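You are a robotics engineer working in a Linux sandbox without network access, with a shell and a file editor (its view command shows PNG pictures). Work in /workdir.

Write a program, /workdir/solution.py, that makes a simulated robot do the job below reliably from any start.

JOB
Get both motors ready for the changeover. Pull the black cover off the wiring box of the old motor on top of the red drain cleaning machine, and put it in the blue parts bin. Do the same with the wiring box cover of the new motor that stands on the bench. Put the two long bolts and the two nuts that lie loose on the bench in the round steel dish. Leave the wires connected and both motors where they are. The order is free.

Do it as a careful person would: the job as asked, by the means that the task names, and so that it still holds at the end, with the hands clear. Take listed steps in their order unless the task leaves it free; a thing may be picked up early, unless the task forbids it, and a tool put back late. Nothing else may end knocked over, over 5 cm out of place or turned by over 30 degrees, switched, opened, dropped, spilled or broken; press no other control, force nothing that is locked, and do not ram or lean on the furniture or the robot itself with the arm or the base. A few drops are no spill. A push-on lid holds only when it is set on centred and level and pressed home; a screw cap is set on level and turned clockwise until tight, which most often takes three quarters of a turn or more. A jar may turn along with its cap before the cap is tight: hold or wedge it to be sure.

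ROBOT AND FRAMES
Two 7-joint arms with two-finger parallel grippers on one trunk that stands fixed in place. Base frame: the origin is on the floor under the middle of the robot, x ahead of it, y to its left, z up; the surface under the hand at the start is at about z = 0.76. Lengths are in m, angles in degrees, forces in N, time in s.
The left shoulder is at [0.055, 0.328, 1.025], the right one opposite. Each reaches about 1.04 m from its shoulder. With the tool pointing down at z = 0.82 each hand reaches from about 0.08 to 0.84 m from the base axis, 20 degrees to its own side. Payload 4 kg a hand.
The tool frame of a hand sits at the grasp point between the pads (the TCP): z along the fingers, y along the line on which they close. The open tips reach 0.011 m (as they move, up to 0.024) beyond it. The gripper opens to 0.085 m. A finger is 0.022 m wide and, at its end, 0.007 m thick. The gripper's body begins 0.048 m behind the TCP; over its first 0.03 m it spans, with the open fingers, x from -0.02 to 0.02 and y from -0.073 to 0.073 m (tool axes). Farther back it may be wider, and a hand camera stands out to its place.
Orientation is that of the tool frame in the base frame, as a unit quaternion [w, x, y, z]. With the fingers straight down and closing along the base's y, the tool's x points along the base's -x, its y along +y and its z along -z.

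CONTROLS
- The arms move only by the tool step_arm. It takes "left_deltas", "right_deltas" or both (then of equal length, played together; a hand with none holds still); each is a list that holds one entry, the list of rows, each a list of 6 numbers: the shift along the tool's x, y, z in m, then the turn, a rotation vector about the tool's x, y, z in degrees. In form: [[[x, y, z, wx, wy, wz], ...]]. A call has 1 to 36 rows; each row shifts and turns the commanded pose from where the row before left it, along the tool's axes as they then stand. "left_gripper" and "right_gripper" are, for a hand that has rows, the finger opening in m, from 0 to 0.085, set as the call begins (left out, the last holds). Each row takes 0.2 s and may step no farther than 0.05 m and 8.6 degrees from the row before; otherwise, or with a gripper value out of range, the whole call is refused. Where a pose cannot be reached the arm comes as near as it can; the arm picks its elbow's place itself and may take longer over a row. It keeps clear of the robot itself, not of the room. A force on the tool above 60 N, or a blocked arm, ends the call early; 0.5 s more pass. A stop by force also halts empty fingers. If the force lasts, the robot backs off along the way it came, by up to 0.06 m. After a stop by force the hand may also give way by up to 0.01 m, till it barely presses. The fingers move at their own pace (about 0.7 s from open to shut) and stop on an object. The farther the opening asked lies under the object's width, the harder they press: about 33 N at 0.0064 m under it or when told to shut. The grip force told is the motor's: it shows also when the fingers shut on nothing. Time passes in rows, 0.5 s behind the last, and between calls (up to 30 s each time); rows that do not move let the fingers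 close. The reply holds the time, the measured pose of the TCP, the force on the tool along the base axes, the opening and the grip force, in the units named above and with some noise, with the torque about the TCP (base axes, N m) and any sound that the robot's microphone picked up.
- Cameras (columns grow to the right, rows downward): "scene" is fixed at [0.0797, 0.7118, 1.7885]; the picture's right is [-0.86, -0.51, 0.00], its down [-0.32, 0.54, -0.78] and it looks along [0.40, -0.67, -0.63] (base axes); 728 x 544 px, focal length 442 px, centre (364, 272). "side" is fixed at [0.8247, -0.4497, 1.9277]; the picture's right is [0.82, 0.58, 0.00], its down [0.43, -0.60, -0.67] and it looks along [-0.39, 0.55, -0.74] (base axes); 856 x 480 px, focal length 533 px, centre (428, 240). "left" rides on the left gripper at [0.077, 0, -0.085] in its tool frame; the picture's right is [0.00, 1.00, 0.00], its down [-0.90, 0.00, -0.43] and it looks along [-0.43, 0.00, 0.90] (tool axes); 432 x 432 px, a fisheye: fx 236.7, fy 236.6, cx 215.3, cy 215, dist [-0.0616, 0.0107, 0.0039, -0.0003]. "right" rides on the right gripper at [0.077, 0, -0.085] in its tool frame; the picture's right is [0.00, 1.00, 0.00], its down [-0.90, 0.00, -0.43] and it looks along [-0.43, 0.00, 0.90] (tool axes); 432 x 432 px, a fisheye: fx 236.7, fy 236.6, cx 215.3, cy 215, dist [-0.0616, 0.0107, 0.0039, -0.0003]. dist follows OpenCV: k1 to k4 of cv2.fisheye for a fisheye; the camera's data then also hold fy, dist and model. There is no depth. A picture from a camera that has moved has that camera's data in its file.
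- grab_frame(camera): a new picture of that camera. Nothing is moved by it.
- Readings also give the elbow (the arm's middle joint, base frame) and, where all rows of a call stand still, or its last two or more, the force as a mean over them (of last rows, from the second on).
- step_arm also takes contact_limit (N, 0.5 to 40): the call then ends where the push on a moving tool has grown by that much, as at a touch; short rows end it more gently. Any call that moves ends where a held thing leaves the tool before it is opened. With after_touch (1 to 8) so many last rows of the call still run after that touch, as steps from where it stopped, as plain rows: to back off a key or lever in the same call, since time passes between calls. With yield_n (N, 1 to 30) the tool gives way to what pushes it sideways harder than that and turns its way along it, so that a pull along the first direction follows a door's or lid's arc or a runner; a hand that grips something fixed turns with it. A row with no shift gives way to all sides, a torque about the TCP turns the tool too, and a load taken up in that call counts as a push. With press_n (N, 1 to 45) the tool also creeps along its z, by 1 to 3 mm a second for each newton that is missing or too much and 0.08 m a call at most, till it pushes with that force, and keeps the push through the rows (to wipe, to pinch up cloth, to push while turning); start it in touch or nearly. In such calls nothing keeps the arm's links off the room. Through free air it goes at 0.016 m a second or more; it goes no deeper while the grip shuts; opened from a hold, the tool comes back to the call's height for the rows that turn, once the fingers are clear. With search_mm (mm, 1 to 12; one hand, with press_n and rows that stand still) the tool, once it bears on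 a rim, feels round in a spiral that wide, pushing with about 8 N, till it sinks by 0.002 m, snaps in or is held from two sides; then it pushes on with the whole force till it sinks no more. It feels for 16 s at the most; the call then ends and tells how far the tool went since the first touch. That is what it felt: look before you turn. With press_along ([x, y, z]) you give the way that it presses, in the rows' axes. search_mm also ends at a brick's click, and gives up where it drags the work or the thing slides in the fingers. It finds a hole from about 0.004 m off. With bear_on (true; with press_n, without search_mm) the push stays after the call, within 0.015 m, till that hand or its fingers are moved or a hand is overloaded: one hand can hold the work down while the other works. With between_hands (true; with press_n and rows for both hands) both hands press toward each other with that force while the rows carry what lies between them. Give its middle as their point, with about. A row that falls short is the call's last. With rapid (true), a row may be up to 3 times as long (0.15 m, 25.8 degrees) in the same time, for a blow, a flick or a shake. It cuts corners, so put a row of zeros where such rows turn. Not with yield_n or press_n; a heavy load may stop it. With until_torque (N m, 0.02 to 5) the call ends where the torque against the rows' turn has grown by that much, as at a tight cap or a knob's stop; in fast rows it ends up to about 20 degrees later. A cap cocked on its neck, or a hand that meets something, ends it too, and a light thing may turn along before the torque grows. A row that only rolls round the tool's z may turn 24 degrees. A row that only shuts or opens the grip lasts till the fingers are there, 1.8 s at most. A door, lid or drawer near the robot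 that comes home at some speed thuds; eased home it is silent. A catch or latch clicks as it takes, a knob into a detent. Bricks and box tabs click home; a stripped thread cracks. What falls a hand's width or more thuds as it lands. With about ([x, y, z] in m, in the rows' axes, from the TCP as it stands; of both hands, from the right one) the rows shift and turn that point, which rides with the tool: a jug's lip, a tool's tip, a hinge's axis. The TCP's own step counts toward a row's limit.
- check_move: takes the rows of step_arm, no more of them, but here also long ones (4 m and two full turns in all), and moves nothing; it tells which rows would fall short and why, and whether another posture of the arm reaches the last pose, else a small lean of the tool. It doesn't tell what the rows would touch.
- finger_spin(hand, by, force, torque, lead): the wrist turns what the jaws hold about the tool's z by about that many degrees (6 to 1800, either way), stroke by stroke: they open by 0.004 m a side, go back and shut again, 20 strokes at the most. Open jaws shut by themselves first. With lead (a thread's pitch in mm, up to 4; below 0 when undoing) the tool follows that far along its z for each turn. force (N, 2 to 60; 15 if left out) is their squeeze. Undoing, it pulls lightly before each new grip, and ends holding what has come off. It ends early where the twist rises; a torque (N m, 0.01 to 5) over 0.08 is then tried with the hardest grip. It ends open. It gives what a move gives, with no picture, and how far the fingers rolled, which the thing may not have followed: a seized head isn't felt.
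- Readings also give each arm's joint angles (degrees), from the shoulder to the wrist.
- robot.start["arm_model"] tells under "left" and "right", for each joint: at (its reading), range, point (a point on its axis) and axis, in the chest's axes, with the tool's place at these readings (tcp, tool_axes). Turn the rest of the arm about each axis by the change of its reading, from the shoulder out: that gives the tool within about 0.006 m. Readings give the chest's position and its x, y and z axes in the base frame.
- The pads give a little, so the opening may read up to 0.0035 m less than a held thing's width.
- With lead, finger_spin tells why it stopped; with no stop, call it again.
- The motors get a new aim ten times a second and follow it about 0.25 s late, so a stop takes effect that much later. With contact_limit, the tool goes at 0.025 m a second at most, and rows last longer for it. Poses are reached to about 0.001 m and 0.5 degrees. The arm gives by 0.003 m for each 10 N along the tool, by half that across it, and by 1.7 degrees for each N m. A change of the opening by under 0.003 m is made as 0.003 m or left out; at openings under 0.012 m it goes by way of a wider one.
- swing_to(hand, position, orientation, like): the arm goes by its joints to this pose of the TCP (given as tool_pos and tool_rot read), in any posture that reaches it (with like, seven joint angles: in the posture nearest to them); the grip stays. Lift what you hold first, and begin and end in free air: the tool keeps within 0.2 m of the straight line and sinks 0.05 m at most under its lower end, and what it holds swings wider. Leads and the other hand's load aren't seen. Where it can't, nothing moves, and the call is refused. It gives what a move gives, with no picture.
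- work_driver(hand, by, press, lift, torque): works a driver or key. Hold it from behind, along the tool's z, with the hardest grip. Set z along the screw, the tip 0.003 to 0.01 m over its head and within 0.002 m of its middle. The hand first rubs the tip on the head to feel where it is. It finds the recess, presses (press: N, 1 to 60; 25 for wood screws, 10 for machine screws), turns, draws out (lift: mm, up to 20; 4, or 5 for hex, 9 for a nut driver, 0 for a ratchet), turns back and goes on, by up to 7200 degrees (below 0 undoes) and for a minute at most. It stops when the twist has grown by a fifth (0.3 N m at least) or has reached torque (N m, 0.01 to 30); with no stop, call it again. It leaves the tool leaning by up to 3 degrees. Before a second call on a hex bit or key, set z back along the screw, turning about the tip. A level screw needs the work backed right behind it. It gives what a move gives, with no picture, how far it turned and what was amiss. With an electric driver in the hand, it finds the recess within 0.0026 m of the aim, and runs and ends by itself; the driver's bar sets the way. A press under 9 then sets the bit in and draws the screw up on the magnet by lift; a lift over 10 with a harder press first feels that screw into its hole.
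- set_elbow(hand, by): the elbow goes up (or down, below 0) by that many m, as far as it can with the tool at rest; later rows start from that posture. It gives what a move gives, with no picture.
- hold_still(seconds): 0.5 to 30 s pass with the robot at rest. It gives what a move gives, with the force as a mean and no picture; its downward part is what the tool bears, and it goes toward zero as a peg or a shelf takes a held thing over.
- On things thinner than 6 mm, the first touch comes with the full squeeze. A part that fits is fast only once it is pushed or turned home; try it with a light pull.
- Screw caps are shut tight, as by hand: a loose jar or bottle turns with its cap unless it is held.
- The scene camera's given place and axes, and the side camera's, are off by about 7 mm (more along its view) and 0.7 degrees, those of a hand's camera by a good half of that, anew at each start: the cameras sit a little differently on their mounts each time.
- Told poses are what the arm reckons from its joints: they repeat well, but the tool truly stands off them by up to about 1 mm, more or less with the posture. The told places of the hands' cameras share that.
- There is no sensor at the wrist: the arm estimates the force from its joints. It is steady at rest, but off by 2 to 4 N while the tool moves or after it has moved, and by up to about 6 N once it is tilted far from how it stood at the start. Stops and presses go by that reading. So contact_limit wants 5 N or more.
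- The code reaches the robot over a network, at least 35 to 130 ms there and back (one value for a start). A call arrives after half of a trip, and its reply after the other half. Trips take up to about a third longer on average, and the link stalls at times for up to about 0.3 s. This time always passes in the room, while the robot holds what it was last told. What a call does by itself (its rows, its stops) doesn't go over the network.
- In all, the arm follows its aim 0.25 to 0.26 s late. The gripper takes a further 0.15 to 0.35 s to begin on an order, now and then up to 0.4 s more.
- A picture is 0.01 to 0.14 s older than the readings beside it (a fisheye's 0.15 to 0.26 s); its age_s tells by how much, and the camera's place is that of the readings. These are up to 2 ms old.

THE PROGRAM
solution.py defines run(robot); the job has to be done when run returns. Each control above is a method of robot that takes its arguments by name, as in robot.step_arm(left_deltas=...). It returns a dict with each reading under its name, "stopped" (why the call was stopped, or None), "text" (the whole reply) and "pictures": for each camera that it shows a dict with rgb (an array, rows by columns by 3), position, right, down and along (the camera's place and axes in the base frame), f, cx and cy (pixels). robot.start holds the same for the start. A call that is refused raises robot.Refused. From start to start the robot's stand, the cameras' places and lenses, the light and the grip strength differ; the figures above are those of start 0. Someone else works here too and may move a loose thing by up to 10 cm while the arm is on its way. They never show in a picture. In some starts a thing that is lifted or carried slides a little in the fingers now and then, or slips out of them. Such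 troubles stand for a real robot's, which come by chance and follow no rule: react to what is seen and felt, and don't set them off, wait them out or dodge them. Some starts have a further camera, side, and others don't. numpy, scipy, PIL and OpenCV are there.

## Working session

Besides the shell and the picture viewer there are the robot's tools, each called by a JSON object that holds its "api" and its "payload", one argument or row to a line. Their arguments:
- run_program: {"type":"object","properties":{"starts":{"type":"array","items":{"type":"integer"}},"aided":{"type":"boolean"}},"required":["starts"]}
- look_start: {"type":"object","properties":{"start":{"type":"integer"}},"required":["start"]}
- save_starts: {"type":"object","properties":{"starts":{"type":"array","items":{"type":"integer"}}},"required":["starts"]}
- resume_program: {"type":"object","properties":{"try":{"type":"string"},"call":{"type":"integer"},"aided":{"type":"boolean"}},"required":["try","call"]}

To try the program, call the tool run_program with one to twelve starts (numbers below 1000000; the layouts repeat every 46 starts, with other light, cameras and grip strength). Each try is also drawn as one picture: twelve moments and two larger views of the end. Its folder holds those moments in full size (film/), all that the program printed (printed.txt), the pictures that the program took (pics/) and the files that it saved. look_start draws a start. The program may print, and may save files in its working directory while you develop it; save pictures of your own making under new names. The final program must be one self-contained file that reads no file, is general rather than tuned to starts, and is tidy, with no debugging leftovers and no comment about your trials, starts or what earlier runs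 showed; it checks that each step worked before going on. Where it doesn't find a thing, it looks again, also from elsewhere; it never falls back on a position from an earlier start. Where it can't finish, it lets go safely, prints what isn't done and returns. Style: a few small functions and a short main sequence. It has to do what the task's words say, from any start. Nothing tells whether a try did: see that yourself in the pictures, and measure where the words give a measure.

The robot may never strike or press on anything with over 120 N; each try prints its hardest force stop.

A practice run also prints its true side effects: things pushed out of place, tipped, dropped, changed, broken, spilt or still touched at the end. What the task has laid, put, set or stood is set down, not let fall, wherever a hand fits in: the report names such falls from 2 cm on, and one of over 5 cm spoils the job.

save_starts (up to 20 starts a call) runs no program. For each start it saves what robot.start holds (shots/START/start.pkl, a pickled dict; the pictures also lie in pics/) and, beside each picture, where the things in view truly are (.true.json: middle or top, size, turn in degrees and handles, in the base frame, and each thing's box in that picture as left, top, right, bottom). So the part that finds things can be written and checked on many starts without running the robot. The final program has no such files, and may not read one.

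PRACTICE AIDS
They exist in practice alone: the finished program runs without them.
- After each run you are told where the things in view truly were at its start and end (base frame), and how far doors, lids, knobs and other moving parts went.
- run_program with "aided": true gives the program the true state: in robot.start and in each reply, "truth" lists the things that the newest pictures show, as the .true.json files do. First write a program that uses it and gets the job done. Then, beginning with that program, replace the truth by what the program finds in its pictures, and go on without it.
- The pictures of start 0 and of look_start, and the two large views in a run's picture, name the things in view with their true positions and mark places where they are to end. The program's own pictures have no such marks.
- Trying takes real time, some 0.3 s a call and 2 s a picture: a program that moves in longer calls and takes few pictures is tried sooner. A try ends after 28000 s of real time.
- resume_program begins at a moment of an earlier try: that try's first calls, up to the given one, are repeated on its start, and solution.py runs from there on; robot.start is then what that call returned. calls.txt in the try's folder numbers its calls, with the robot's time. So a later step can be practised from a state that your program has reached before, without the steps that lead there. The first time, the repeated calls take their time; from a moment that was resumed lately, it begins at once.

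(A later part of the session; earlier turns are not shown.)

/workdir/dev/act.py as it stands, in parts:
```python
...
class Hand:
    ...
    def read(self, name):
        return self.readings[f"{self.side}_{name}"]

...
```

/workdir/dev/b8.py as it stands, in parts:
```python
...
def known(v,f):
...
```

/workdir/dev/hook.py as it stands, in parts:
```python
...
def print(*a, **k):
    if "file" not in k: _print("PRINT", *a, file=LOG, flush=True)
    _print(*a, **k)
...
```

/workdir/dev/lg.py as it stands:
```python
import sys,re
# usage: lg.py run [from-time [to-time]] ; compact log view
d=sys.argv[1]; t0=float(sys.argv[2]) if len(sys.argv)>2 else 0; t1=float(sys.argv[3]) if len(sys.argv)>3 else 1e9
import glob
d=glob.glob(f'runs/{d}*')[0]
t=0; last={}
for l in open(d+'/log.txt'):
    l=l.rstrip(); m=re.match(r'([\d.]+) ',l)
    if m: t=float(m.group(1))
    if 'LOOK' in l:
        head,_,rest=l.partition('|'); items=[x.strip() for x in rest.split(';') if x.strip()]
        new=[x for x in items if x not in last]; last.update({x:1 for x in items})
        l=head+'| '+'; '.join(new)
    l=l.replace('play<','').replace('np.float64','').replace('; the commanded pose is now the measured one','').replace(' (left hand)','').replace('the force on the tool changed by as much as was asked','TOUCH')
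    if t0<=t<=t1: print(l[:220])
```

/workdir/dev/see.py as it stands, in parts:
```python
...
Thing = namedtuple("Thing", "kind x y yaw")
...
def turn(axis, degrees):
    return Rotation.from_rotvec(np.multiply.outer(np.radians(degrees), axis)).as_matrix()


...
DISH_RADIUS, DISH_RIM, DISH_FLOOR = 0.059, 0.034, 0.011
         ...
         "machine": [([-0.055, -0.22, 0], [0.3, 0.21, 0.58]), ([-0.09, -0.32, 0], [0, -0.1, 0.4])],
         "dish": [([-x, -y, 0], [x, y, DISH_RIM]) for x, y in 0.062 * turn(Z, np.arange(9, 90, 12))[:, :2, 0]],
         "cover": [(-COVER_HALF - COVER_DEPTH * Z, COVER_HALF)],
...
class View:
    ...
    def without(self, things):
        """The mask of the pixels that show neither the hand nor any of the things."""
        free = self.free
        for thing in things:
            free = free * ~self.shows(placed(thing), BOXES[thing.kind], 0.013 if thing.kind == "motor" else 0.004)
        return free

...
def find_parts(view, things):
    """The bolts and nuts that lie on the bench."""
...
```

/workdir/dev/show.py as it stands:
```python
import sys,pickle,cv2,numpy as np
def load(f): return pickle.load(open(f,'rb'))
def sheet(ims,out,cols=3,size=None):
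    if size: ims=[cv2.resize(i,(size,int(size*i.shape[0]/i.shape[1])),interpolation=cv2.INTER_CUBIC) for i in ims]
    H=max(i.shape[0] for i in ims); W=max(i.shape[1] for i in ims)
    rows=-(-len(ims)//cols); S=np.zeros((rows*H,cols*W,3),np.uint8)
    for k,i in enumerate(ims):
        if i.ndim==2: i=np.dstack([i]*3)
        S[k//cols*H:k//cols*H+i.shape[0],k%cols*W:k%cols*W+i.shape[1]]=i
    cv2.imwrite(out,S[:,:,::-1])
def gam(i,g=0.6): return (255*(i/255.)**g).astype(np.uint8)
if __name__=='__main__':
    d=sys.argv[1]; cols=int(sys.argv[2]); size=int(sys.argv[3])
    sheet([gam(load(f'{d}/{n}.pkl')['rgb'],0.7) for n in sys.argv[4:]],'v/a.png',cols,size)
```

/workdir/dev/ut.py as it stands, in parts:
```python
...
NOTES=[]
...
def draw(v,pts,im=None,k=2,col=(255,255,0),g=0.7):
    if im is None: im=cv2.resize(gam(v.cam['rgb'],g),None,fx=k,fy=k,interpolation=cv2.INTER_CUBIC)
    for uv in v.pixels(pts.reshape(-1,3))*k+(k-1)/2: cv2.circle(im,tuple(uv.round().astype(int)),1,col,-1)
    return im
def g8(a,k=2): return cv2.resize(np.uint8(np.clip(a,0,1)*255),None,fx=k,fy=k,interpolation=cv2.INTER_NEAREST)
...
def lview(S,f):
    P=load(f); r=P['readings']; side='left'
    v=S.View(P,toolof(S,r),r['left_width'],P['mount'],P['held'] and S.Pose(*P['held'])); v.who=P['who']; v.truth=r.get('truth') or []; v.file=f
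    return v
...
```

View /workdir/v/a.png

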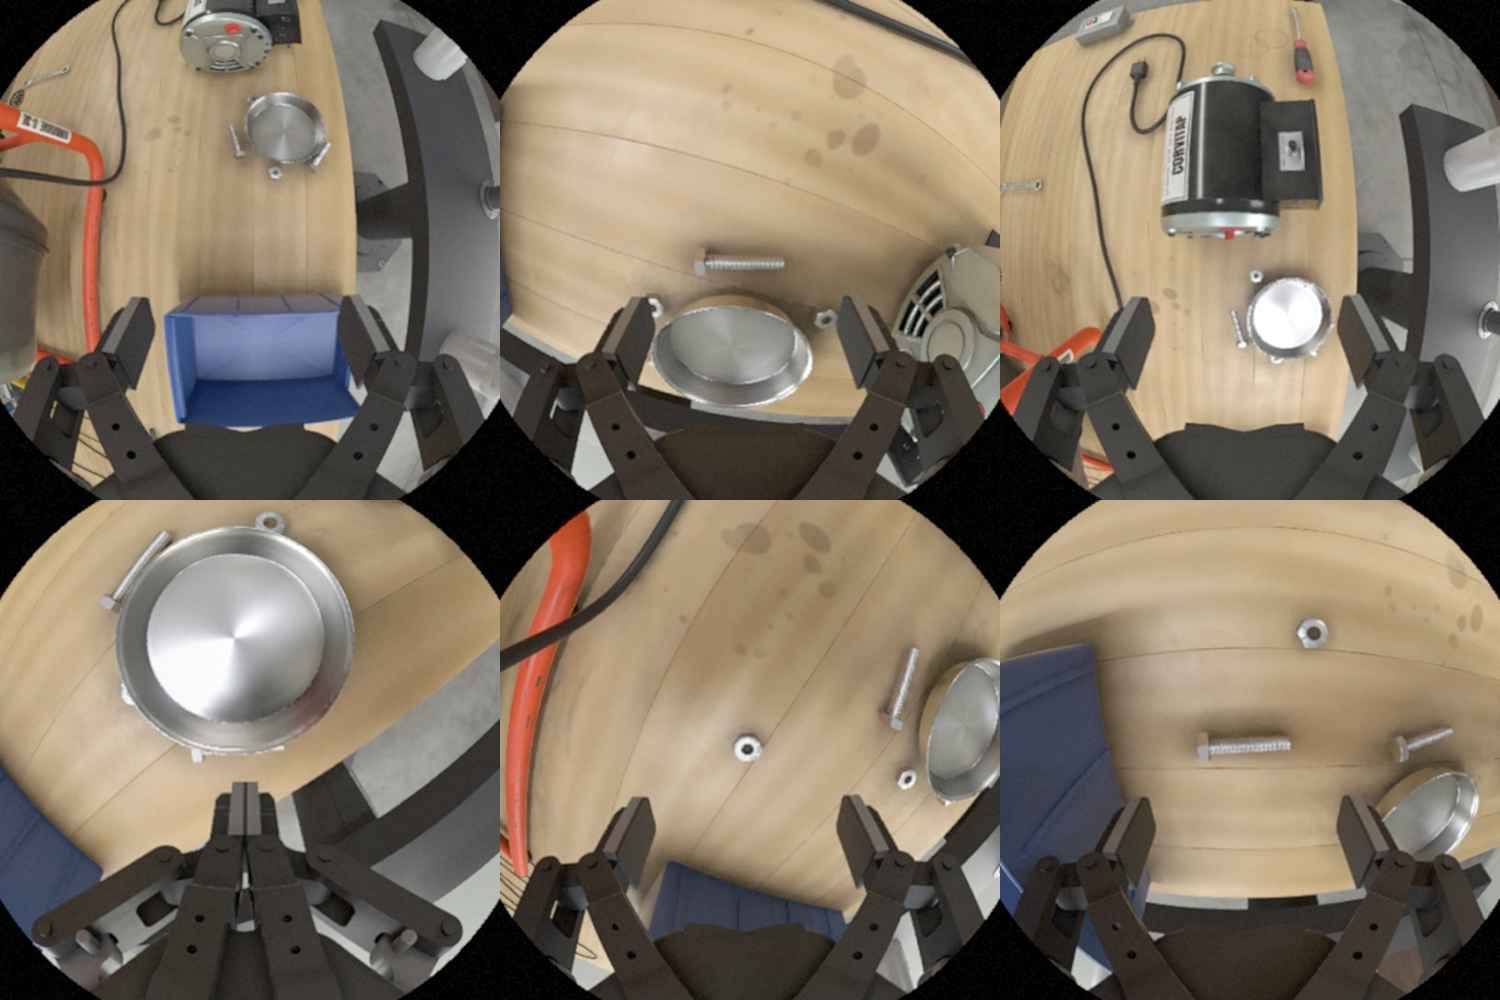

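```bash
cd /workdir; python3 dev/lg.py 031_start27 171 172 | cut -c1-200; cat > dev/g1.py <<'E'
from b8 import *
f=sys.argv[1]
v=lview(S,f); K=known(v,f)
K['dish']=S.Thing('dish',0.444,-0.072,0)
NOTES.clear()
print(S.find_parts(v,K.values()))
for n in NOTES: print(n)
free=v.without(K.values())
im=cv2.resize(gam(v.cam['rgb'],0.7),None,fx=2,fy=2)
sheet([im,g8(free),g8(v.warm/v.wood_warm/1.3),g8(v.dark)],'v/a.png',2,700)
print(v.wood_warm)
E
cd dev; cd ..; python3 dev/g1.py runs/031_start27/p014.pkl
```

```text
171.3 go<hover<pick_part<tried<stow_parts<tried<persist [ 0.5229 -0.0551  0.8407] w 0.0852 0.1 F [0.0, -0.6, 0.2] q [ 41  50   3  67  -2  63 -57]
    LOOK p014 pick_part<tried<stow_parts<tried<persist | 
    bolt [  0.5145  -0.0534 109.8834] [0.66 0.45 0.7  0.15 0.63 0.15 0.86 0.17 0.87 0.87]
    nut [   0.5162   -0.0763 -196.275 ] [0.   0.09 0.85 0.68 0.84 0.42 0.29 0.  ]
    bolt [ 0.5146 -0.0964 76.5155] [ 0.08  0.45  0.06  0.45  0.02  0.45  0.62  0.45 -0.    0.92]
    nut [   0.4883   -0.1321 -205.692 ] [0.45 0.45 0.45 0.8  0.   0.   0.   0.77]
    bolt [  0.5144  -0.0533 -69.9645] [0.15 0.87 0.15 0.63 0.15 0.71 0.45 0.66 0.89 0.87]
    nut [  0.5035  -0.0376 148.223 ] [0.15 0.86 0.83 0.69 0.94 0.15 0.   0.  ]
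    bolt [  0.4964  -0.0191 123.0031] [0.94 0.3  0.42 0.3  0.01 0.45 0.07 0.45 0.9  0.02]
    nut [  0.4701   0.001  -55.6898] [ 0.45  0.45  0.45 -0.    0.   -0.    0.01  0.02]
    parts []
PRINT bolt: it is no longer there
[]
('bolt', array([  0.515,  -0.055, 108.865]), array([0.7 , 0.45, 0.68, 0.29, 0.78, 0.3 , 0.71, 0.31, 0.85, 0.72], dtype=float32))
('nut', array([  0.515,  -0.074, -19.956]), array([0.91, 0.5 , 0.15, 0.  , 0.  , 0.15, 0.87, 0.72], dtype=float32))
('bolt', array([  0.515,  -0.055, 109.167]), array([0.67, 0.45, 0.67, 0.3 , 0.78, 0.29, 0.73, 0.3 , 0.83, 0.73], dtype=float32))
('nut', array([  0.503,  -0.038, -38.144]), array([0.94, 0.14, 0.  , 0.  , 0.23, 0.89, 0.84, 0.77], dtype=float32))
('bolt', array([  0.515,  -0.055, 109.136]), array([0.68, 0.45, 0.67, 0.3 , 0.78, 0.29, 0.73, 0.3 , 0.84, 0.73], dtype=float32))
('nut', array([  0.503,  -0.037, -82.836]), array([0.15, 0.  , 0.  , 0.23, 0.9 , 0.83, 0.76, 0.94], dtype=float32))
('bolt', array([ 0.515, -0.09 , 79.311]), array([0.07, 0.45, 0.05, 0.45, 0.16, 0.44, 0.75, 0.45, 0.06, 0.74], dtype=float32))
('nut', array([   0.488,   -0.132, -114.924]), array([0.  , 0.74, 0.45, 0.45, 0.45, 0.8 , 0.  , 0.  ], dtype=float32))
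('bolt', array([  0.495,  -0.018, -53.808]), array([0.45, 0.05, 0.45, 0.02, 0.44, 0.31, 0.3 , 0.94, 0.07, 0.91], dtype=float32))
('nut', array([ 0.457, -0.   , 21.111]), array([ 0.  ,  0.79,  0.41,  0.42,  0.03, -0.  ,  0.  ,  0.  ], dtype=float32))
0.49991027
```

View /workdir/v/a.png

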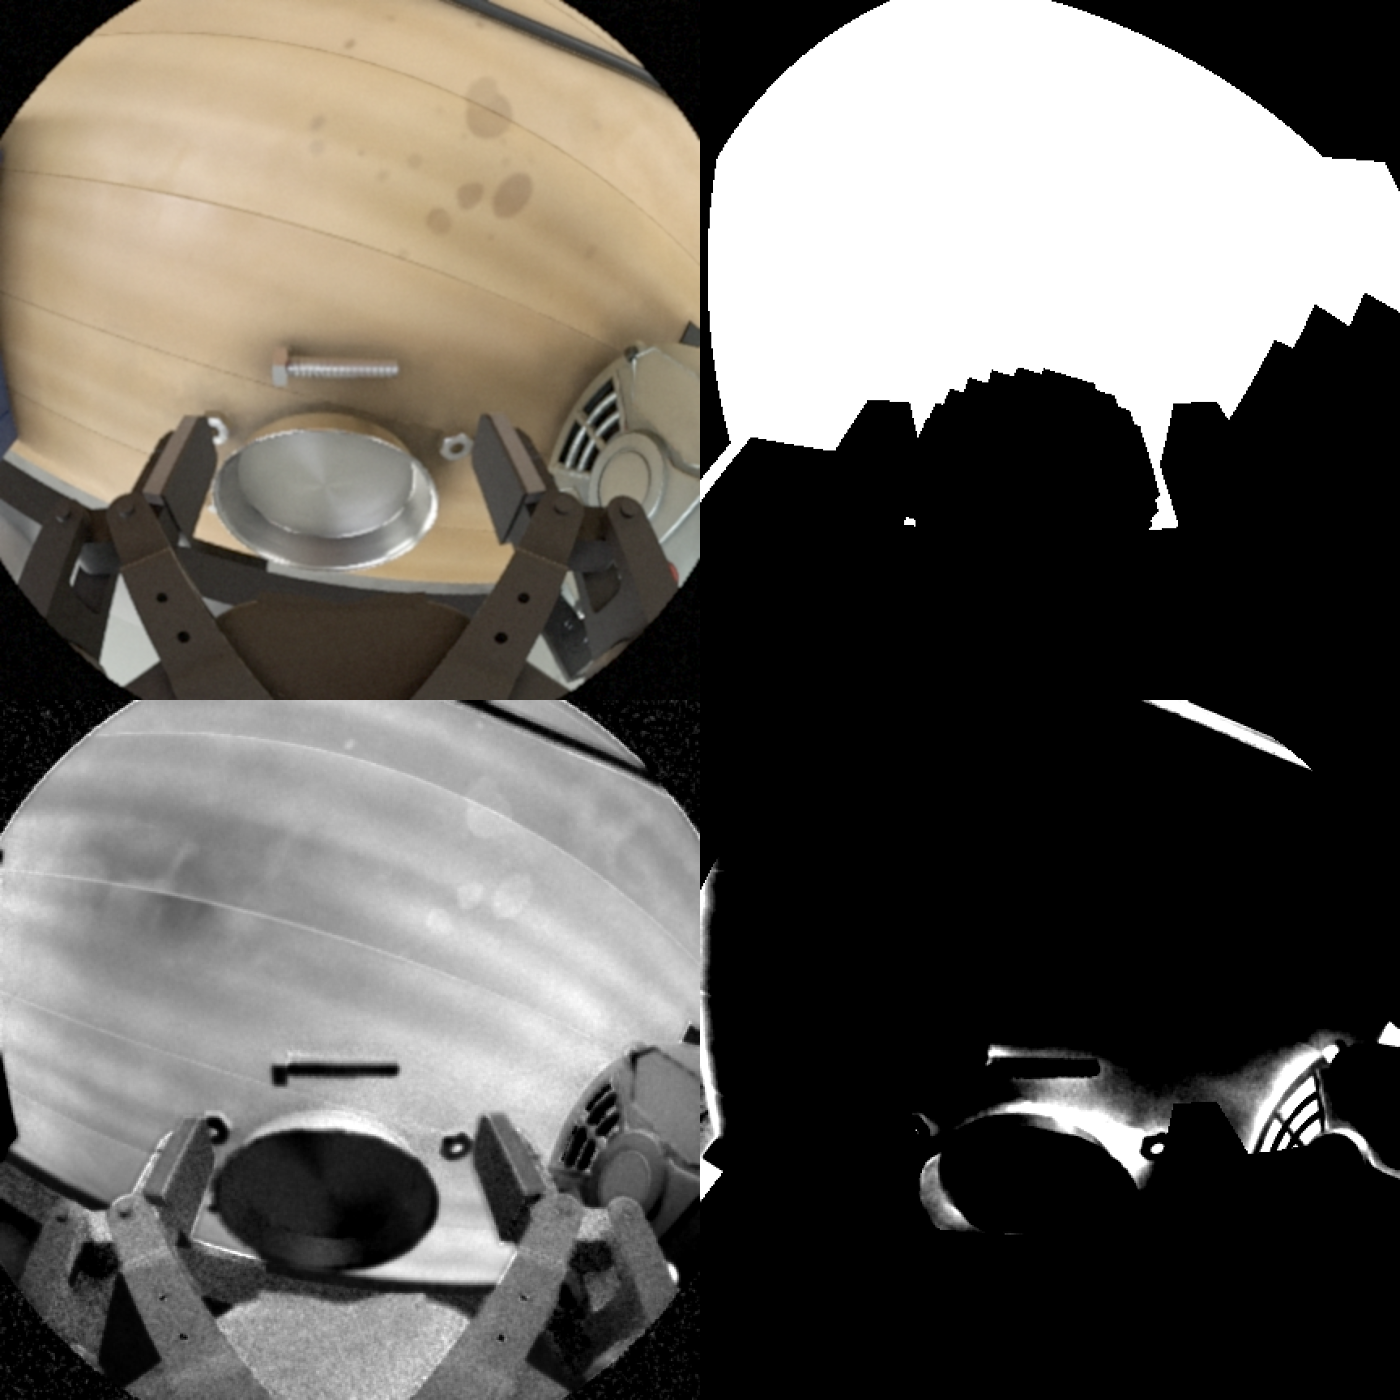

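```bash
cd /workdir; cp dev/see.py dev/see_v5.py; cp dev/act.py dev/act_v5.py; grep -l find_parts dev/*.py; cat dev/b9.py; sed -n 80,100p dev/b8.py
```

```text
dev/a9.py
dev/act.py
dev/act_old.py
dev/act_v2.py
dev/act_v3.py
dev/act_v4.py
dev/act_v5.py
dev/b9.py
dev/c8.py
dev/fallback1.py
dev/g1.py
dev/hook.py
dev/see.py
dev/see_v2.py
dev/see_v3.py
dev/see_v4.py
dev/see_v5.py
from b8 import *
def one(f):
    v=lview(S,f); K=known(v,f); NOTES.clear(); t0=time.time()
    r=S.find_parts(v,K.values()); dt=time.time()-t0; free=v.without(K.values())
    T=[t for t in v.truth if t['name'] in('nut','bolt') and t['centre'][2]<0.7725]
    out=[]
    for t in T:
        c=np.array(t['centre']); m=[p for p in r if p.kind==t['name'] and np.hypot(*(c[:2]-p[1:3]))<0.012]
        if m:
            p=m[0]; r.remove(p); R=S.turn(S.Z,t['yaw'])[:2,:2]; e=1000*(np.array(p[1:3])-c[:2])@R
            cs=[n[2] for n in NOTES if n[0]==p.kind and n[1][0]==p.x][0]
            out.append((p.kind+(' near' if 'pick' in v.who else ' far'),f,[*e,(p.yaw-t['yaw']+90)%180-90 if p.kind=='bolt' else 0,cs.mean(),cs.min(),dt]))
        else:
            h=0.036 if t['name']=='bolt' else 0.014
            pts=c+S.block([-h,-0.014,0],[h,0.014,0],4)@S.turn(S.Z,t['yaw']).T
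            if S.sample(free,v.pixels(pts)).min()>0.5 and np.hypot(*(c[:2]-v.eye[:2]))<0.9*(v.eye[2]-0.76):
                out.append(('MISS',f,t['name'],c,[(n[0],n[2]) for n in NOTES if np.hypot(*(n[1][:2]-c[:2]))<0.02]))
    for p in r: out.append(('FALSE',f,p.kind,np.round(p[1:],3),round(np.hypot(*(v.eye[:2]-p[1:3])),2),[n[2] for n in NOTES if n[1][0]==p.x]))
    return out
if __name__=='__main__':
    R=sum(Pool(2).map(one,files(sys.argv[1],'survey pick')),[])
    for k in ('nut far','nut near','bolt far','bolt near'):
        E=np.array([r[2] for r in R if r[0]==k]); print(k,len(E),'mean',E.mean(0).round(2),'std',E.std(0).round(2),'min',E.min(0).round(2),'max',E.max(0).round(2))
    for k in ('MISS','FALSE'):
        L=[r for r in R if r[0]==k]; print(k,len(L))
        for r in L[::max(1,len(L)//30)]: print('  ',r[1][9:-4],*r[2:])
```

```bash
cd /workdir; python3 - <<'E'
s=open('dev/see.py').read()
s=s.replace('"dish": [([-x, -y, 0], [x, y, DISH_RIM])','"dish": [([-x, -y, 0.024], [x, y, DISH_RIM])')
open('dev/see.py','w').write(s)
E
time python3 dev/b9.py 031 | cut -c1-330; time python3 dev/b9.py 025 | cut -c1-330
```

```text
nut far 52 mean [-0.18  0.73  0.    0.83  0.7   0.34] std [1.7  1.34 0.   0.08 0.18 0.18] min [-4.97 -2.82  0.    0.63  0.42  0.09] max [2.34 4.73 0.   0.97 0.96 0.72]
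nut near 23 mean [-0.52  0.2   0.    0.97  0.89  0.2 ] std [0.68 0.8  0.   0.06 0.18 0.06] min [-2.14 -1.76  0.    0.8   0.45  0.07] max [0.76 1.38 0.   1.   1.   0.35]
bolt far 39 mean [2.18 1.47 1.71 0.79 0.66 0.33] std [1.88 1.95 1.62 0.11 0.19 0.17] min [-1.67 -3.41 -1.81  0.57  0.4   0.13] max [6.44 5.37 5.45 0.97 0.93 0.72]
bolt near 18 mean [-0.21  0.94  3.3   0.92  0.84  0.2 ] std [2.11 0.87 1.8  0.1  0.19 0.07] min [-2.99 -0.47 -0.98  0.65  0.45  0.06] max [4.04 3.73 5.82 1.   1.   0.35]
MISS 0
FALSE 13
   start15/p029 nut [ 0.358 -0.187 12.504] 0.06 [array([0.81, 0.58, 0.55, 0.7 , 0.58, 0.45, 0.45, 0.45], dtype=float32)]
   start26/p004 nut [  0.495  -0.164 100.274] 0.33 [array([1.  , 1.  , 0.79, 0.91, 0.79, 0.93, 0.79, 0.97], dtype=float32)]
   start26/p007 nut [   0.496   -0.163 -130.209] 0.33 [array([0.82, 0.84, 1.  , 1.  , 1.  , 0.85, 0.83, 0.88], dtype=float32)]
   start26/p009 nut [   0.496   -0.163 -306.092] 0.33 [array([1.  , 0.96, 0.96, 0.74, 0.82, 0.67, 0.9 , 1.  ], dtype=float32)]
   start26/p011 nut [  0.496  -0.162 190.37 ] 0.32 [array([0.82, 1.  , 1.  , 1.  , 1.  , 1.  , 0.92, 0.82], dtype=float32)]
   start26/p013 bolt [ 0.484 -0.16  -0.765] 0.32 [array([0.46, 0.99, 0.8 , 1.  , 0.98, 1.  , 0.69, 0.96, 0.51, 0.62], dtype=float32)]
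   start26/p016 bolt [  0.482  -0.16  179.355] 0.32 [array([1.  , 0.83, 1.  , 0.78, 0.94, 0.73, 0.88, 0.45, 0.66, 0.41], dtype=float32)]
   start26/p026 nut [  0.489  -0.152 154.351] 0.2 [array([1.  , 0.78, 0.76, 0.98, 0.86, 0.76, 0.78, 0.81], dtype=float32)]
   start26/p026 nut [   0.464   -0.152 -113.703] 0.2 [array([0.6 , 0.72, 0.87, 0.6 , 0.74, 1.  , 0.81, 0.6 ], dtype=float32)]
   start26/p046 nut [ 0.502 -0.172 76.14 ] 0.43 [array([0.96, 1.  , 0.76, 0.41, 0.73, 0.48, 0.4 , 0.4 ], dtype=float32)]
   start26/p046 bolt [  0.489  -0.238 -32.978] 0.49 [array([0.57, 0.67, 0.55, 0.59, 0.61, 0.45, 0.56, 0.45, 0.67, 0.63], dtype=float32)]
   start27/p042 bolt [ 0.538 -0.191 -7.842] 0.05 [array([0.45, 0.97, 0.45, 0.68, 0.45, 0.51, 0.45, 0.77, 0.9 , 0.72], dtype=float32)]
   start27/p042 bolt [  0.606  -0.203 -17.099] 0.11 [array([0.45, 0.71, 0.45, 0.67, 0.45, 0.64, 0.42, 0.4 , 0.85, 0.45], dtype=float32)]
real	0m11.209s
user	0m20.830s
sys	0m0.464s
/workdir/dev/b9.py:23: RuntimeWarning: Mean of empty slice.
  E=np.array([r[2] for r in R if r[0]==k]); print(k,len(E),'mean',E.mean(0).round(2),'std',E.std(0).round(2),'min',E.min(0).round(2),'max',E.max(0).round(2))
numpy/_core/_methods.py:144: RuntimeWarning: invalid value encountered in scalar divide
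  ret = ret.dtype.type(ret / rcount)
numpy/_core/_methods.py:222: RuntimeWarning: Degrees of freedom <= 0 for slice
  ret = _var(a, axis=axis, dtype=dtype, out=out, ddof=ddof,
numpy/_core/_methods.py:180: RuntimeWarning: invalid value encountered in divide
  arrmean = um.true_divide(arrmean, div, out=arrmean,
numpy/_core/_methods.py:214: RuntimeWarning: invalid value encountered in scalar divide
  ret = ret.dtype.type(ret / rcount)
Traceback (most recent call last):
  File "/workdir/dev/b9.py", line 23, in <module>
    E=np.array([r[2] for r in R if r[0]==k]); print(k,len(E),'mean',E.mean(0).round(2),'std',E.std(0).round(2),'min',E.min(0).round(2),'max',E.max(0).round(2))
                                                                                                                     ~~~~~^^^
ValueError: zero-size array to reduction operation minimum which has no identity

real	0m4.635s
user	0m7.121s
sys	0m0.475s
```

```bash
cd /workdir; for d in runs/0[23]*; do echo -n "$(basename $d):$(ls $d/*.pkl 2>/dev/null | wc -l) "; done; echo; df -h . | tail -1; python3 - <<'E'
import sys; sys.path[:0]=['dev']
from show import *
P=load('runs/025_start23/p005.pkl'); print(P['who'], P['readings'].get('truth'))
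P=load('runs/031_start15/p029.pkl'); print(P['who'], [(t['name'],t.get('centre')) for t in P['readings'].get('truth')])
E
python3 dev/show.py runs/031_start15 2 600 p029 p028
```

```text
020_start15:16 020_start19:46 020_start22:46 020_start23:16 021_start0:0 022_start15:32 022_start19:52 023_start15:33 023_start16:33 023_start19:34 023_start20:35 023_start22:65 023_start23:31 024_start23:0 025_start23:33 025_start24:33 025_start25:33 025_start26:33 025_start27:50 025_start28:33 026_start15:59 026_start22:40 026_start23:58 027_start15:69 027_start23:89 027_start26:60 027_start27:97 028_start27:0 029_start27:0 030_start27:0 031_start15:34 031_start26:46 031_start27:66 
/dev/vda        252G  4.0G   78G   5% /
views<loose_parts<stow_parts<tried<persist [{'name': 'bolt bin', 'top': [0.42, 0.2, 0.764], 'size': [0.136, 0.221], 'yaw': -90.0}, {'name': 'bolt', 'centre': [0.38, 0.02, 0.769], 'size': [0.058, 0.02, 0.017], 'yaw': -90.0, 'tilt': 0, 'foot_top_z': [0.76, 0.777]}, {'name': 'steel parts dish', 'centre': [0.39, -0.12, 0.777], 'size': [0.12, 0.117, 0.034], 'yaw': -90.0, 'tilt': 0, 'foot_top_z': [0.76, 0.794]}, {'name': 'bolt', 'centre': [0.46, 0.03, 0.769], 'size': [0.058, 0.02, 0.017], 'yaw': -90.0, 'tilt': 0, 'foot_top_z': [0.76, 0.777]}, {'name': 'nut', 'centre': [0.53, -0.01, 0.764], 'size': [0.019, 0.016, 0.008], 'yaw': -90.0, 'tilt': 0, 'foot_top_z': [0.76, 0.768]}, {'name': 'nut', 'centre': [0.52, -0.1, 0.764], 'size': [0.019, 0.016, 0.008], 'yaw': -90.0, 'tilt': 0, 'foot_top_z': [0.76, 0.768]}, {'name': 'bolt bin', 'centre': [0.42, 0.2, 0.822], 'size': [0.15, 0.235, 0.125], 'yaw': -90.0, 'tilt': 0, 'foot_top_z': [0.76, 0.885], 'handles': [[0.306, 0.2, 0.825]]}, {'name': 'new motor direction switch', 'centre': [0.404, -0.32, 0.909], 'handles': [[0.405, -0.32, 0.914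]], 'moves': 'turns', 'axis': [0.98, 0.0, -0.21], 'pivot': [0.401, -0.32, 0.896], 'now': -0.0, 'shut_open': [-24.0, 24.0]}, {'name': 'old motor hose barb', 'centre': [0.75, 0.161, 1.211], 'moves': 'turns', 'axis': [-0.18, 0.24, -0.95], 'pivot': [0.751, 0.159, 1.219], 'now': -0.0, 'shut_open': [0.0, 3.0]}, {'name': 'old motor box cover', 'centre': [0.736, 0.107, 1.261], 'size': [0.119, 0.08, 0.007], 'yaw': -96.0, 'tilt': 78, 'foot_top_z': [1.209, 1.313]}, {'name': 'new motor pulley', 'centre': [0.48, -0.459, 0.835], 'moves': 'turns', 'axis': [0.0, -1.0, 0.0], 'pivot': [0.48, -0.455, 0.835], 'now': 0.0, 'shut_open': [0.0, 360.0]}, {'name': 'new motor reset button', 'centre': [0.466, -0.236, 0.885], 'handles': [[0.466, -0.23, 0.885]], 'moves': 'slides', 'axis': [0.0, -1.0, 0.0], 'now': -0.0, 'shut_open': [0.0, 0.003]}, {'name': 'new motor box cover', 'centre': [0.368, -0.325, 0.862], 'size': [0.119, 0.08, 0.007], 'yaw': -90.0, 'tilt': 78, 'foot_top_z': [0.822, 0.902]}, {'name': 'nut driver', 'centre': [0.35, -0.61, 0.775], 'size': [0.229, 0.034, 0.03], 'yaw': -90.0, 'tilt': 0, 'foot_top_z': [0.76, 0.79], 'handles': [[0.35, -0.542, 0.775]]}, {'name': 'guard clip bar', 'centre': [0.839, 0.017, 1.13], 'moves': 'turns', 'axis': [-0.99, 0.11, 0.0], 'pivot': [0.839, 0.017, 1.13], 'now': -0.0, 'shut_open': [0.0, 0.0]}, {'name': 'cable drum', 'centre': [0.846, 0.078, 0.967], 'handles': [[0.701, 0.126, 0.974]], 'moves': 'turns', 'axis': [-0.1, -0.97, -0.23], 'pivot': [0.847, 0.091, 0.97], 'now': -0.0, 'shut_open': [0.0, 360.0]}]
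views<surveys<loose_parts<stow_parts<tried<persist [('bolt bin', None), ('bolt', [0.371, -0.172, 0.767]), ('steel parts dish', [0.34, -0.12, 0.777]), ('bolt', [0.285, -0.077, 0.769]), ('nut', [0.366, -0.121, 0.775]), ('nut', [0.358, -0.047, 0.764]), ('new motor reset button', [0.416, -0.236, 0.885]), ('new motor direction switch', [0.354, -0.32, 0.909]), ('new motor box cover', [0.318, -0.325, 0.862]), ('new motor', [0.412, -0.329, 0.838]), ('machine cord', [0.617, -0.299, 0.846]), ('new motor pulley', [0.43, -0.459, 0.835]), ('nut driver', [0.3, -0.61, 0.775]), ('folding handle', [0.788, -0.074, 1.116]), ('belt guard', [0.784, -0.029, 1.178]), ('front motor bolt', [0.723, 0.102, 1.157])]
```

View /workdir/v/a.png

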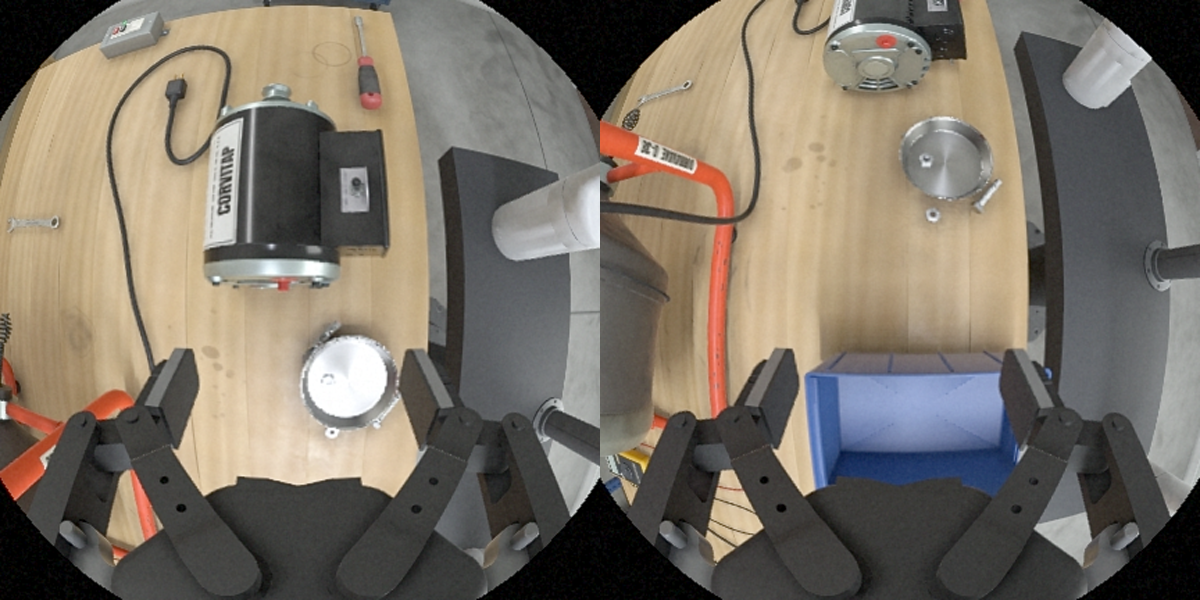

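```bash
cd /workdir; sed -i "s/'survey pick'/'loose pick_part'/" dev/b9.py; time python3 dev/b9.py '02[03567]' 2>&1| cut -c1-300
```

```text
nut far 51 mean [ 0.44 -0.15  0.    0.84  0.79  0.31] std [1.28 1.44 0.   0.08 0.09 0.16] min [-1.44 -3.11  0.    0.71  0.64  0.15] max [3.35 3.61 0.   1.   1.   0.8 ]
nut near 36 mean [-0.36 -0.22  0.    0.98  0.97  0.15] std [0.85 0.8  0.   0.03 0.04 0.03] min [-2.2  -1.1   0.    0.86  0.83  0.1 ] max [1.39 2.5  0.   1.   1.   0.24]
bolt far 128 mean [-0.09 -0.01  1.06  0.88  0.84  0.25] std [1.94 1.28 1.32 0.08 0.09 0.16] min [-6.3  -3.69 -4.61  0.69  0.45  0.07] max [4.8  2.76 4.15 1.   1.   0.8 ]
bolt near 53 mean [-3.29 -0.16  2.53  0.95  0.93  0.17] std [1.94 0.67 2.16 0.06 0.08 0.09] min [-7.25 -1.71 -1.73  0.8   0.75  0.05] max [1.57 1.28 7.89 1.   1.   0.45]
MISS 0
FALSE 27
   start16/p005 nut [  0.496  -0.159 -76.223] 0.31 [array([0.89, 0.97, 0.76, 0.94, 0.9 , 0.89, 0.83, 0.76], dtype=float32)]
   start16/p008 nut [   0.496   -0.159 -123.757] 0.31 [array([0.98, 0.87, 1.  , 0.99, 0.95, 0.97, 0.88, 0.91], dtype=float32)]
   start16/p009 nut [  0.376   0.139 -33.462] 0.23 [array([0.49, 0.76, 0.55, 0.49, 0.52, 0.78, 0.66, 0.49], dtype=float32)]
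   start16/p011 nut [ 0.497 -0.158  1.177] 0.31 [array([0.88, 0.82, 0.9 , 0.72, 0.71, 1.  , 0.92, 0.9 ], dtype=float32)]
   start16/p017 bolt [   0.48    -0.158 -166.443] 0.31 [array([0.84, 0.65, 0.76, 0.71, 0.45, 0.84, 0.45, 0.5 , 0.71, 0.46], dtype=float32)]
   start16/p021 bolt [   0.479   -0.149 -175.016] 0.19 [array([0.67, 0.71, 0.91, 0.85, 0.89, 0.67, 0.83, 0.7 , 0.42, 0.41], dtype=float32)]
   start16/p023 nut [   0.502   -0.166 -130.888] 0.42 [array([0.89, 0.74, 0.75, 0.97, 0.95, 0.85, 0.84, 0.76], dtype=float32)]
   start20/p006 nut [  0.408   0.057 151.609] 0.21 [array([1.  , 1.  , 0.62, 0.56, 0.62, 1.  , 0.87, 0.57], dtype=float32)]
   start25/p021 nut [   0.478    0.131 -111.188] 0.19 [array([0.79, 0.74, 0.79, 0.52, 0.75, 0.73, 0.52, 0.64], dtype=float32)]
   start26/p005 nut [  0.497  -0.164 228.316] 0.33 [array([0.62, 0.61, 1.  , 1.  , 1.  , 1.  , 0.87, 0.86], dtype=float32)]
   start26/p008 nut [  0.497  -0.164 -91.144] 0.33 [array([0.84, 0.75, 0.75, 1.  , 1.  , 1.  , 0.99, 0.75], dtype=float32)]
   start26/p011 bolt [   0.485   -0.162 -171.077] 0.32 [array([0.87, 0.81, 1.  , 0.88, 0.47, 0.69, 0.47, 0.56, 0.49, 0.68], dtype=float32)]
   start26/p014 bolt [  0.483  -0.16  179.83 ] 0.32 [array([0.93, 0.59, 1.  , 0.68, 0.95, 0.62, 1.  , 0.44, 0.67, 0.66], dtype=float32)]
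   start26/p017 nut [   0.497   -0.164 -177.196] 0.33 [array([1.  , 1.  , 1.  , 1.  , 0.88, 0.92, 0.88, 0.9 ], dtype=float32)]
   start26/p019 nut [  0.496  -0.175 291.247] 0.53 [array([0.41, 0.42, 0.69, 0.71, 0.5 , 1.  , 0.94, 0.88], dtype=float32)]
   start26/p021 bolt [ 0.479 -0.151  1.567] 0.2 [array([0.87, 0.99, 0.85, 1.  , 1.  , 1.  , 0.81, 0.85, 0.47, 0.47], dtype=float32)]
   start26/p023 nut [   0.502   -0.173 -116.302] 0.43 [array([1.  , 0.77, 0.78, 0.85, 1.  , 1.  , 0.91, 0.77], dtype=float32)]
   start26/p023 bolt [  0.49   -0.238 147.604] 0.49 [array([0.52, 0.53, 0.53, 0.63, 0.56, 0.52, 0.61, 0.55, 0.58, 0.64], dtype=float32)]
   start26/p005 nut [  0.496  -0.163 -29.466] 0.33 [array([0.97, 0.74, 0.84, 0.7 , 0.7 , 1.  , 1.  , 1.  ], dtype=float32)]
   start26/p008 bolt [  0.484  -0.162 189.028] 0.32 [array([0.82, 0.58, 0.93, 0.75, 0.48, 0.55, 0.47, 0.48, 0.48, 0.65], dtype=float32)]
   start26/p011 nut [  0.496  -0.165 -12.278] 0.33 [array([0.86, 0.79, 0.83, 0.69, 0.68, 1.  , 1.  , 1.  ], dtype=float32)]
   start26/p014 bolt [  0.481  -0.161 177.965] 0.32 [array([1.  , 1.  , 0.89, 0.83, 1.  , 0.62, 0.88, 0.42, 0.82, 0.51], dtype=float32)]
   start26/p017 nut [  0.497  -0.163 -81.504] 0.33 [array([0.7 , 0.69, 0.68, 1.  , 1.  , 1.  , 0.95, 0.71], dtype=float32)]
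   start26/p020 nut [  0.49   -0.175 174.213] 0.46 [array([0.76, 0.76, 0.57, 0.84, 0.74, 0.78, 0.56, 0.9 ], dtype=float32)]
   start26/p021 bolt [ 0.479 -0.151  5.275] 0.2 [array([0.78, 1.  , 0.8 , 1.  , 1.  , 1.  , 0.76, 0.74, 0.43, 0.44], dtype=float32)]
   start26/p023 nut [ 0.502 -0.172 88.136] 0.43 [array([1.  , 0.99, 0.89, 0.69, 0.69, 0.72, 0.74, 0.69], dtype=float32)]
   start26/p023 bolt [  0.49   -0.239 148.887] 0.49 [array([0.54, 0.61, 0.54, 0.64, 0.54, 0.56, 0.6 , 0.54, 0.74, 0.68], dtype=float32)]
real	0m28.675s
user	0m51.231s
sys	0m1.570s
```

```bash
cd /workdir; cat > dev/g2.py <<'E'
from b8 import *
ims=[]
for f,x,y in [('023_start16/p009',0.376,0.139),('023_start20/p006',0.408,0.057),('025_start25/p021',0.478,0.131)]:
    v=lview(S,'runs/'+f+'.pkl'); K=known(v,'runs/'+f+'.pkl'); print(f,v.who,list(K))
    ims.append(draw(v,np.array([x,y,0.766])+0.015*S.turn(S.Z,np.arange(0,360,20))[...,0]))
sheet(ims,'v/a.png',3,600)
E
python3 dev/g2.py; grep -A12 "LOOK p009" runs/023_start16/log.txt | grep parts;  grep -A22 "LOOK p006" runs/023_start20/log.txt | grep "  parts";  grep -A22 "LOOK p021" runs/025_start25/log.txt | grep "  parts"
```

```text
023_start16/p009 pick_part<tried<stow_parts<tried<persist ['dish', 'bin', 'motor', 'machine']
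023_start20/p006 pick_part<tried<stow_parts<tried<persist ['dish', 'motor', 'bin', 'machine']
025_start25/p021 views<loose_parts<stow_parts<tried<persist ['dish', 'motor', 'machine']
    LOOK p009 pick_part<tried<stow_parts<tried<persist | bolt [0.38, 0.12, 0.769] -90.0/0; dish [0.39, -0.02, 0.777] -90.0/0; bolt [0.46, 0.13, 0.769] -90.0/0; nut [0.53, 0.09, 0.764] -90.0/0; nut [0.41, 0.002, 0.775] -2.0/0; bolt bin [0.42, 0.3, 0.822] -90.0/0; new motor [0.462, -0.229, 0.838] -90.0/0; new cover [0.368, -0.225, 0.862] -90.0/78
    parts [('nut', np.float64(0.3756), np.float64(0.1395), -33), ('bolt', np.float64(0.46), np.float64(0.1349), 96), ('nut', np.float64(0.5298), np.float64(0.0915), -103)]
77.0 play<grip<pick_part<tried<stow_parts<tried<persist [0.528  0.0911 0.8447] w 0.0365 0.2 F [-0.7, 0.4, -2.3] q [ 52  47  46  87 -36  62  47] 
78.5 play<go<hover<pick_part<tried<stow_parts<tried<persist [0.53   0.0914 0.8462] w 0.0365 0.0 F [-1.1, -0.2, -3.4] q [ 53  47  46  87 -36  61  47] 
79.5 play<go<pick_part<tried<stow_parts<tried<persist [0.5294 0.0915 0.8048] w 0.0365 0.1 F [-1.4, 0.0, -3.1] q [ 51  50  43  89 -39  57  48] 
80.9 play<feel<pick_part<tried<stow_parts<tried<persist [0.5295 0.0916 0.7853] w 0.0365 0.1 F [-1.3, 0.7, -3.2] q [ 51  52  42  90 -41  55  50] 
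82.9 play<grip<pick_part<tried<stow_parts<tried<persist [0.5296 0.0916 0.7856] w 0.018 35.7 F [-1.2, 0.6, -3.1] q [ 51  52  42  90 -41  55  50] 
86.7 play<go<hover<put_part<tried<deliver<stow_parts<tried<persist [ 0.3729 -0.0363  0.8545] w 0.018 36.1 F [-0.5, -0.1, -0.5] q [ 88  52  69  97 -52  69 -51] 
    parts [('nut', np.float64(0.4079), np.float64(0.0566), 152), ('nut', np.float64(0.4711), np.float64(-0.0996), 131), ('nut', np.float64(0.4799), np.float64(-0.0093), 77)]
    parts []
    parts []
    parts []
```

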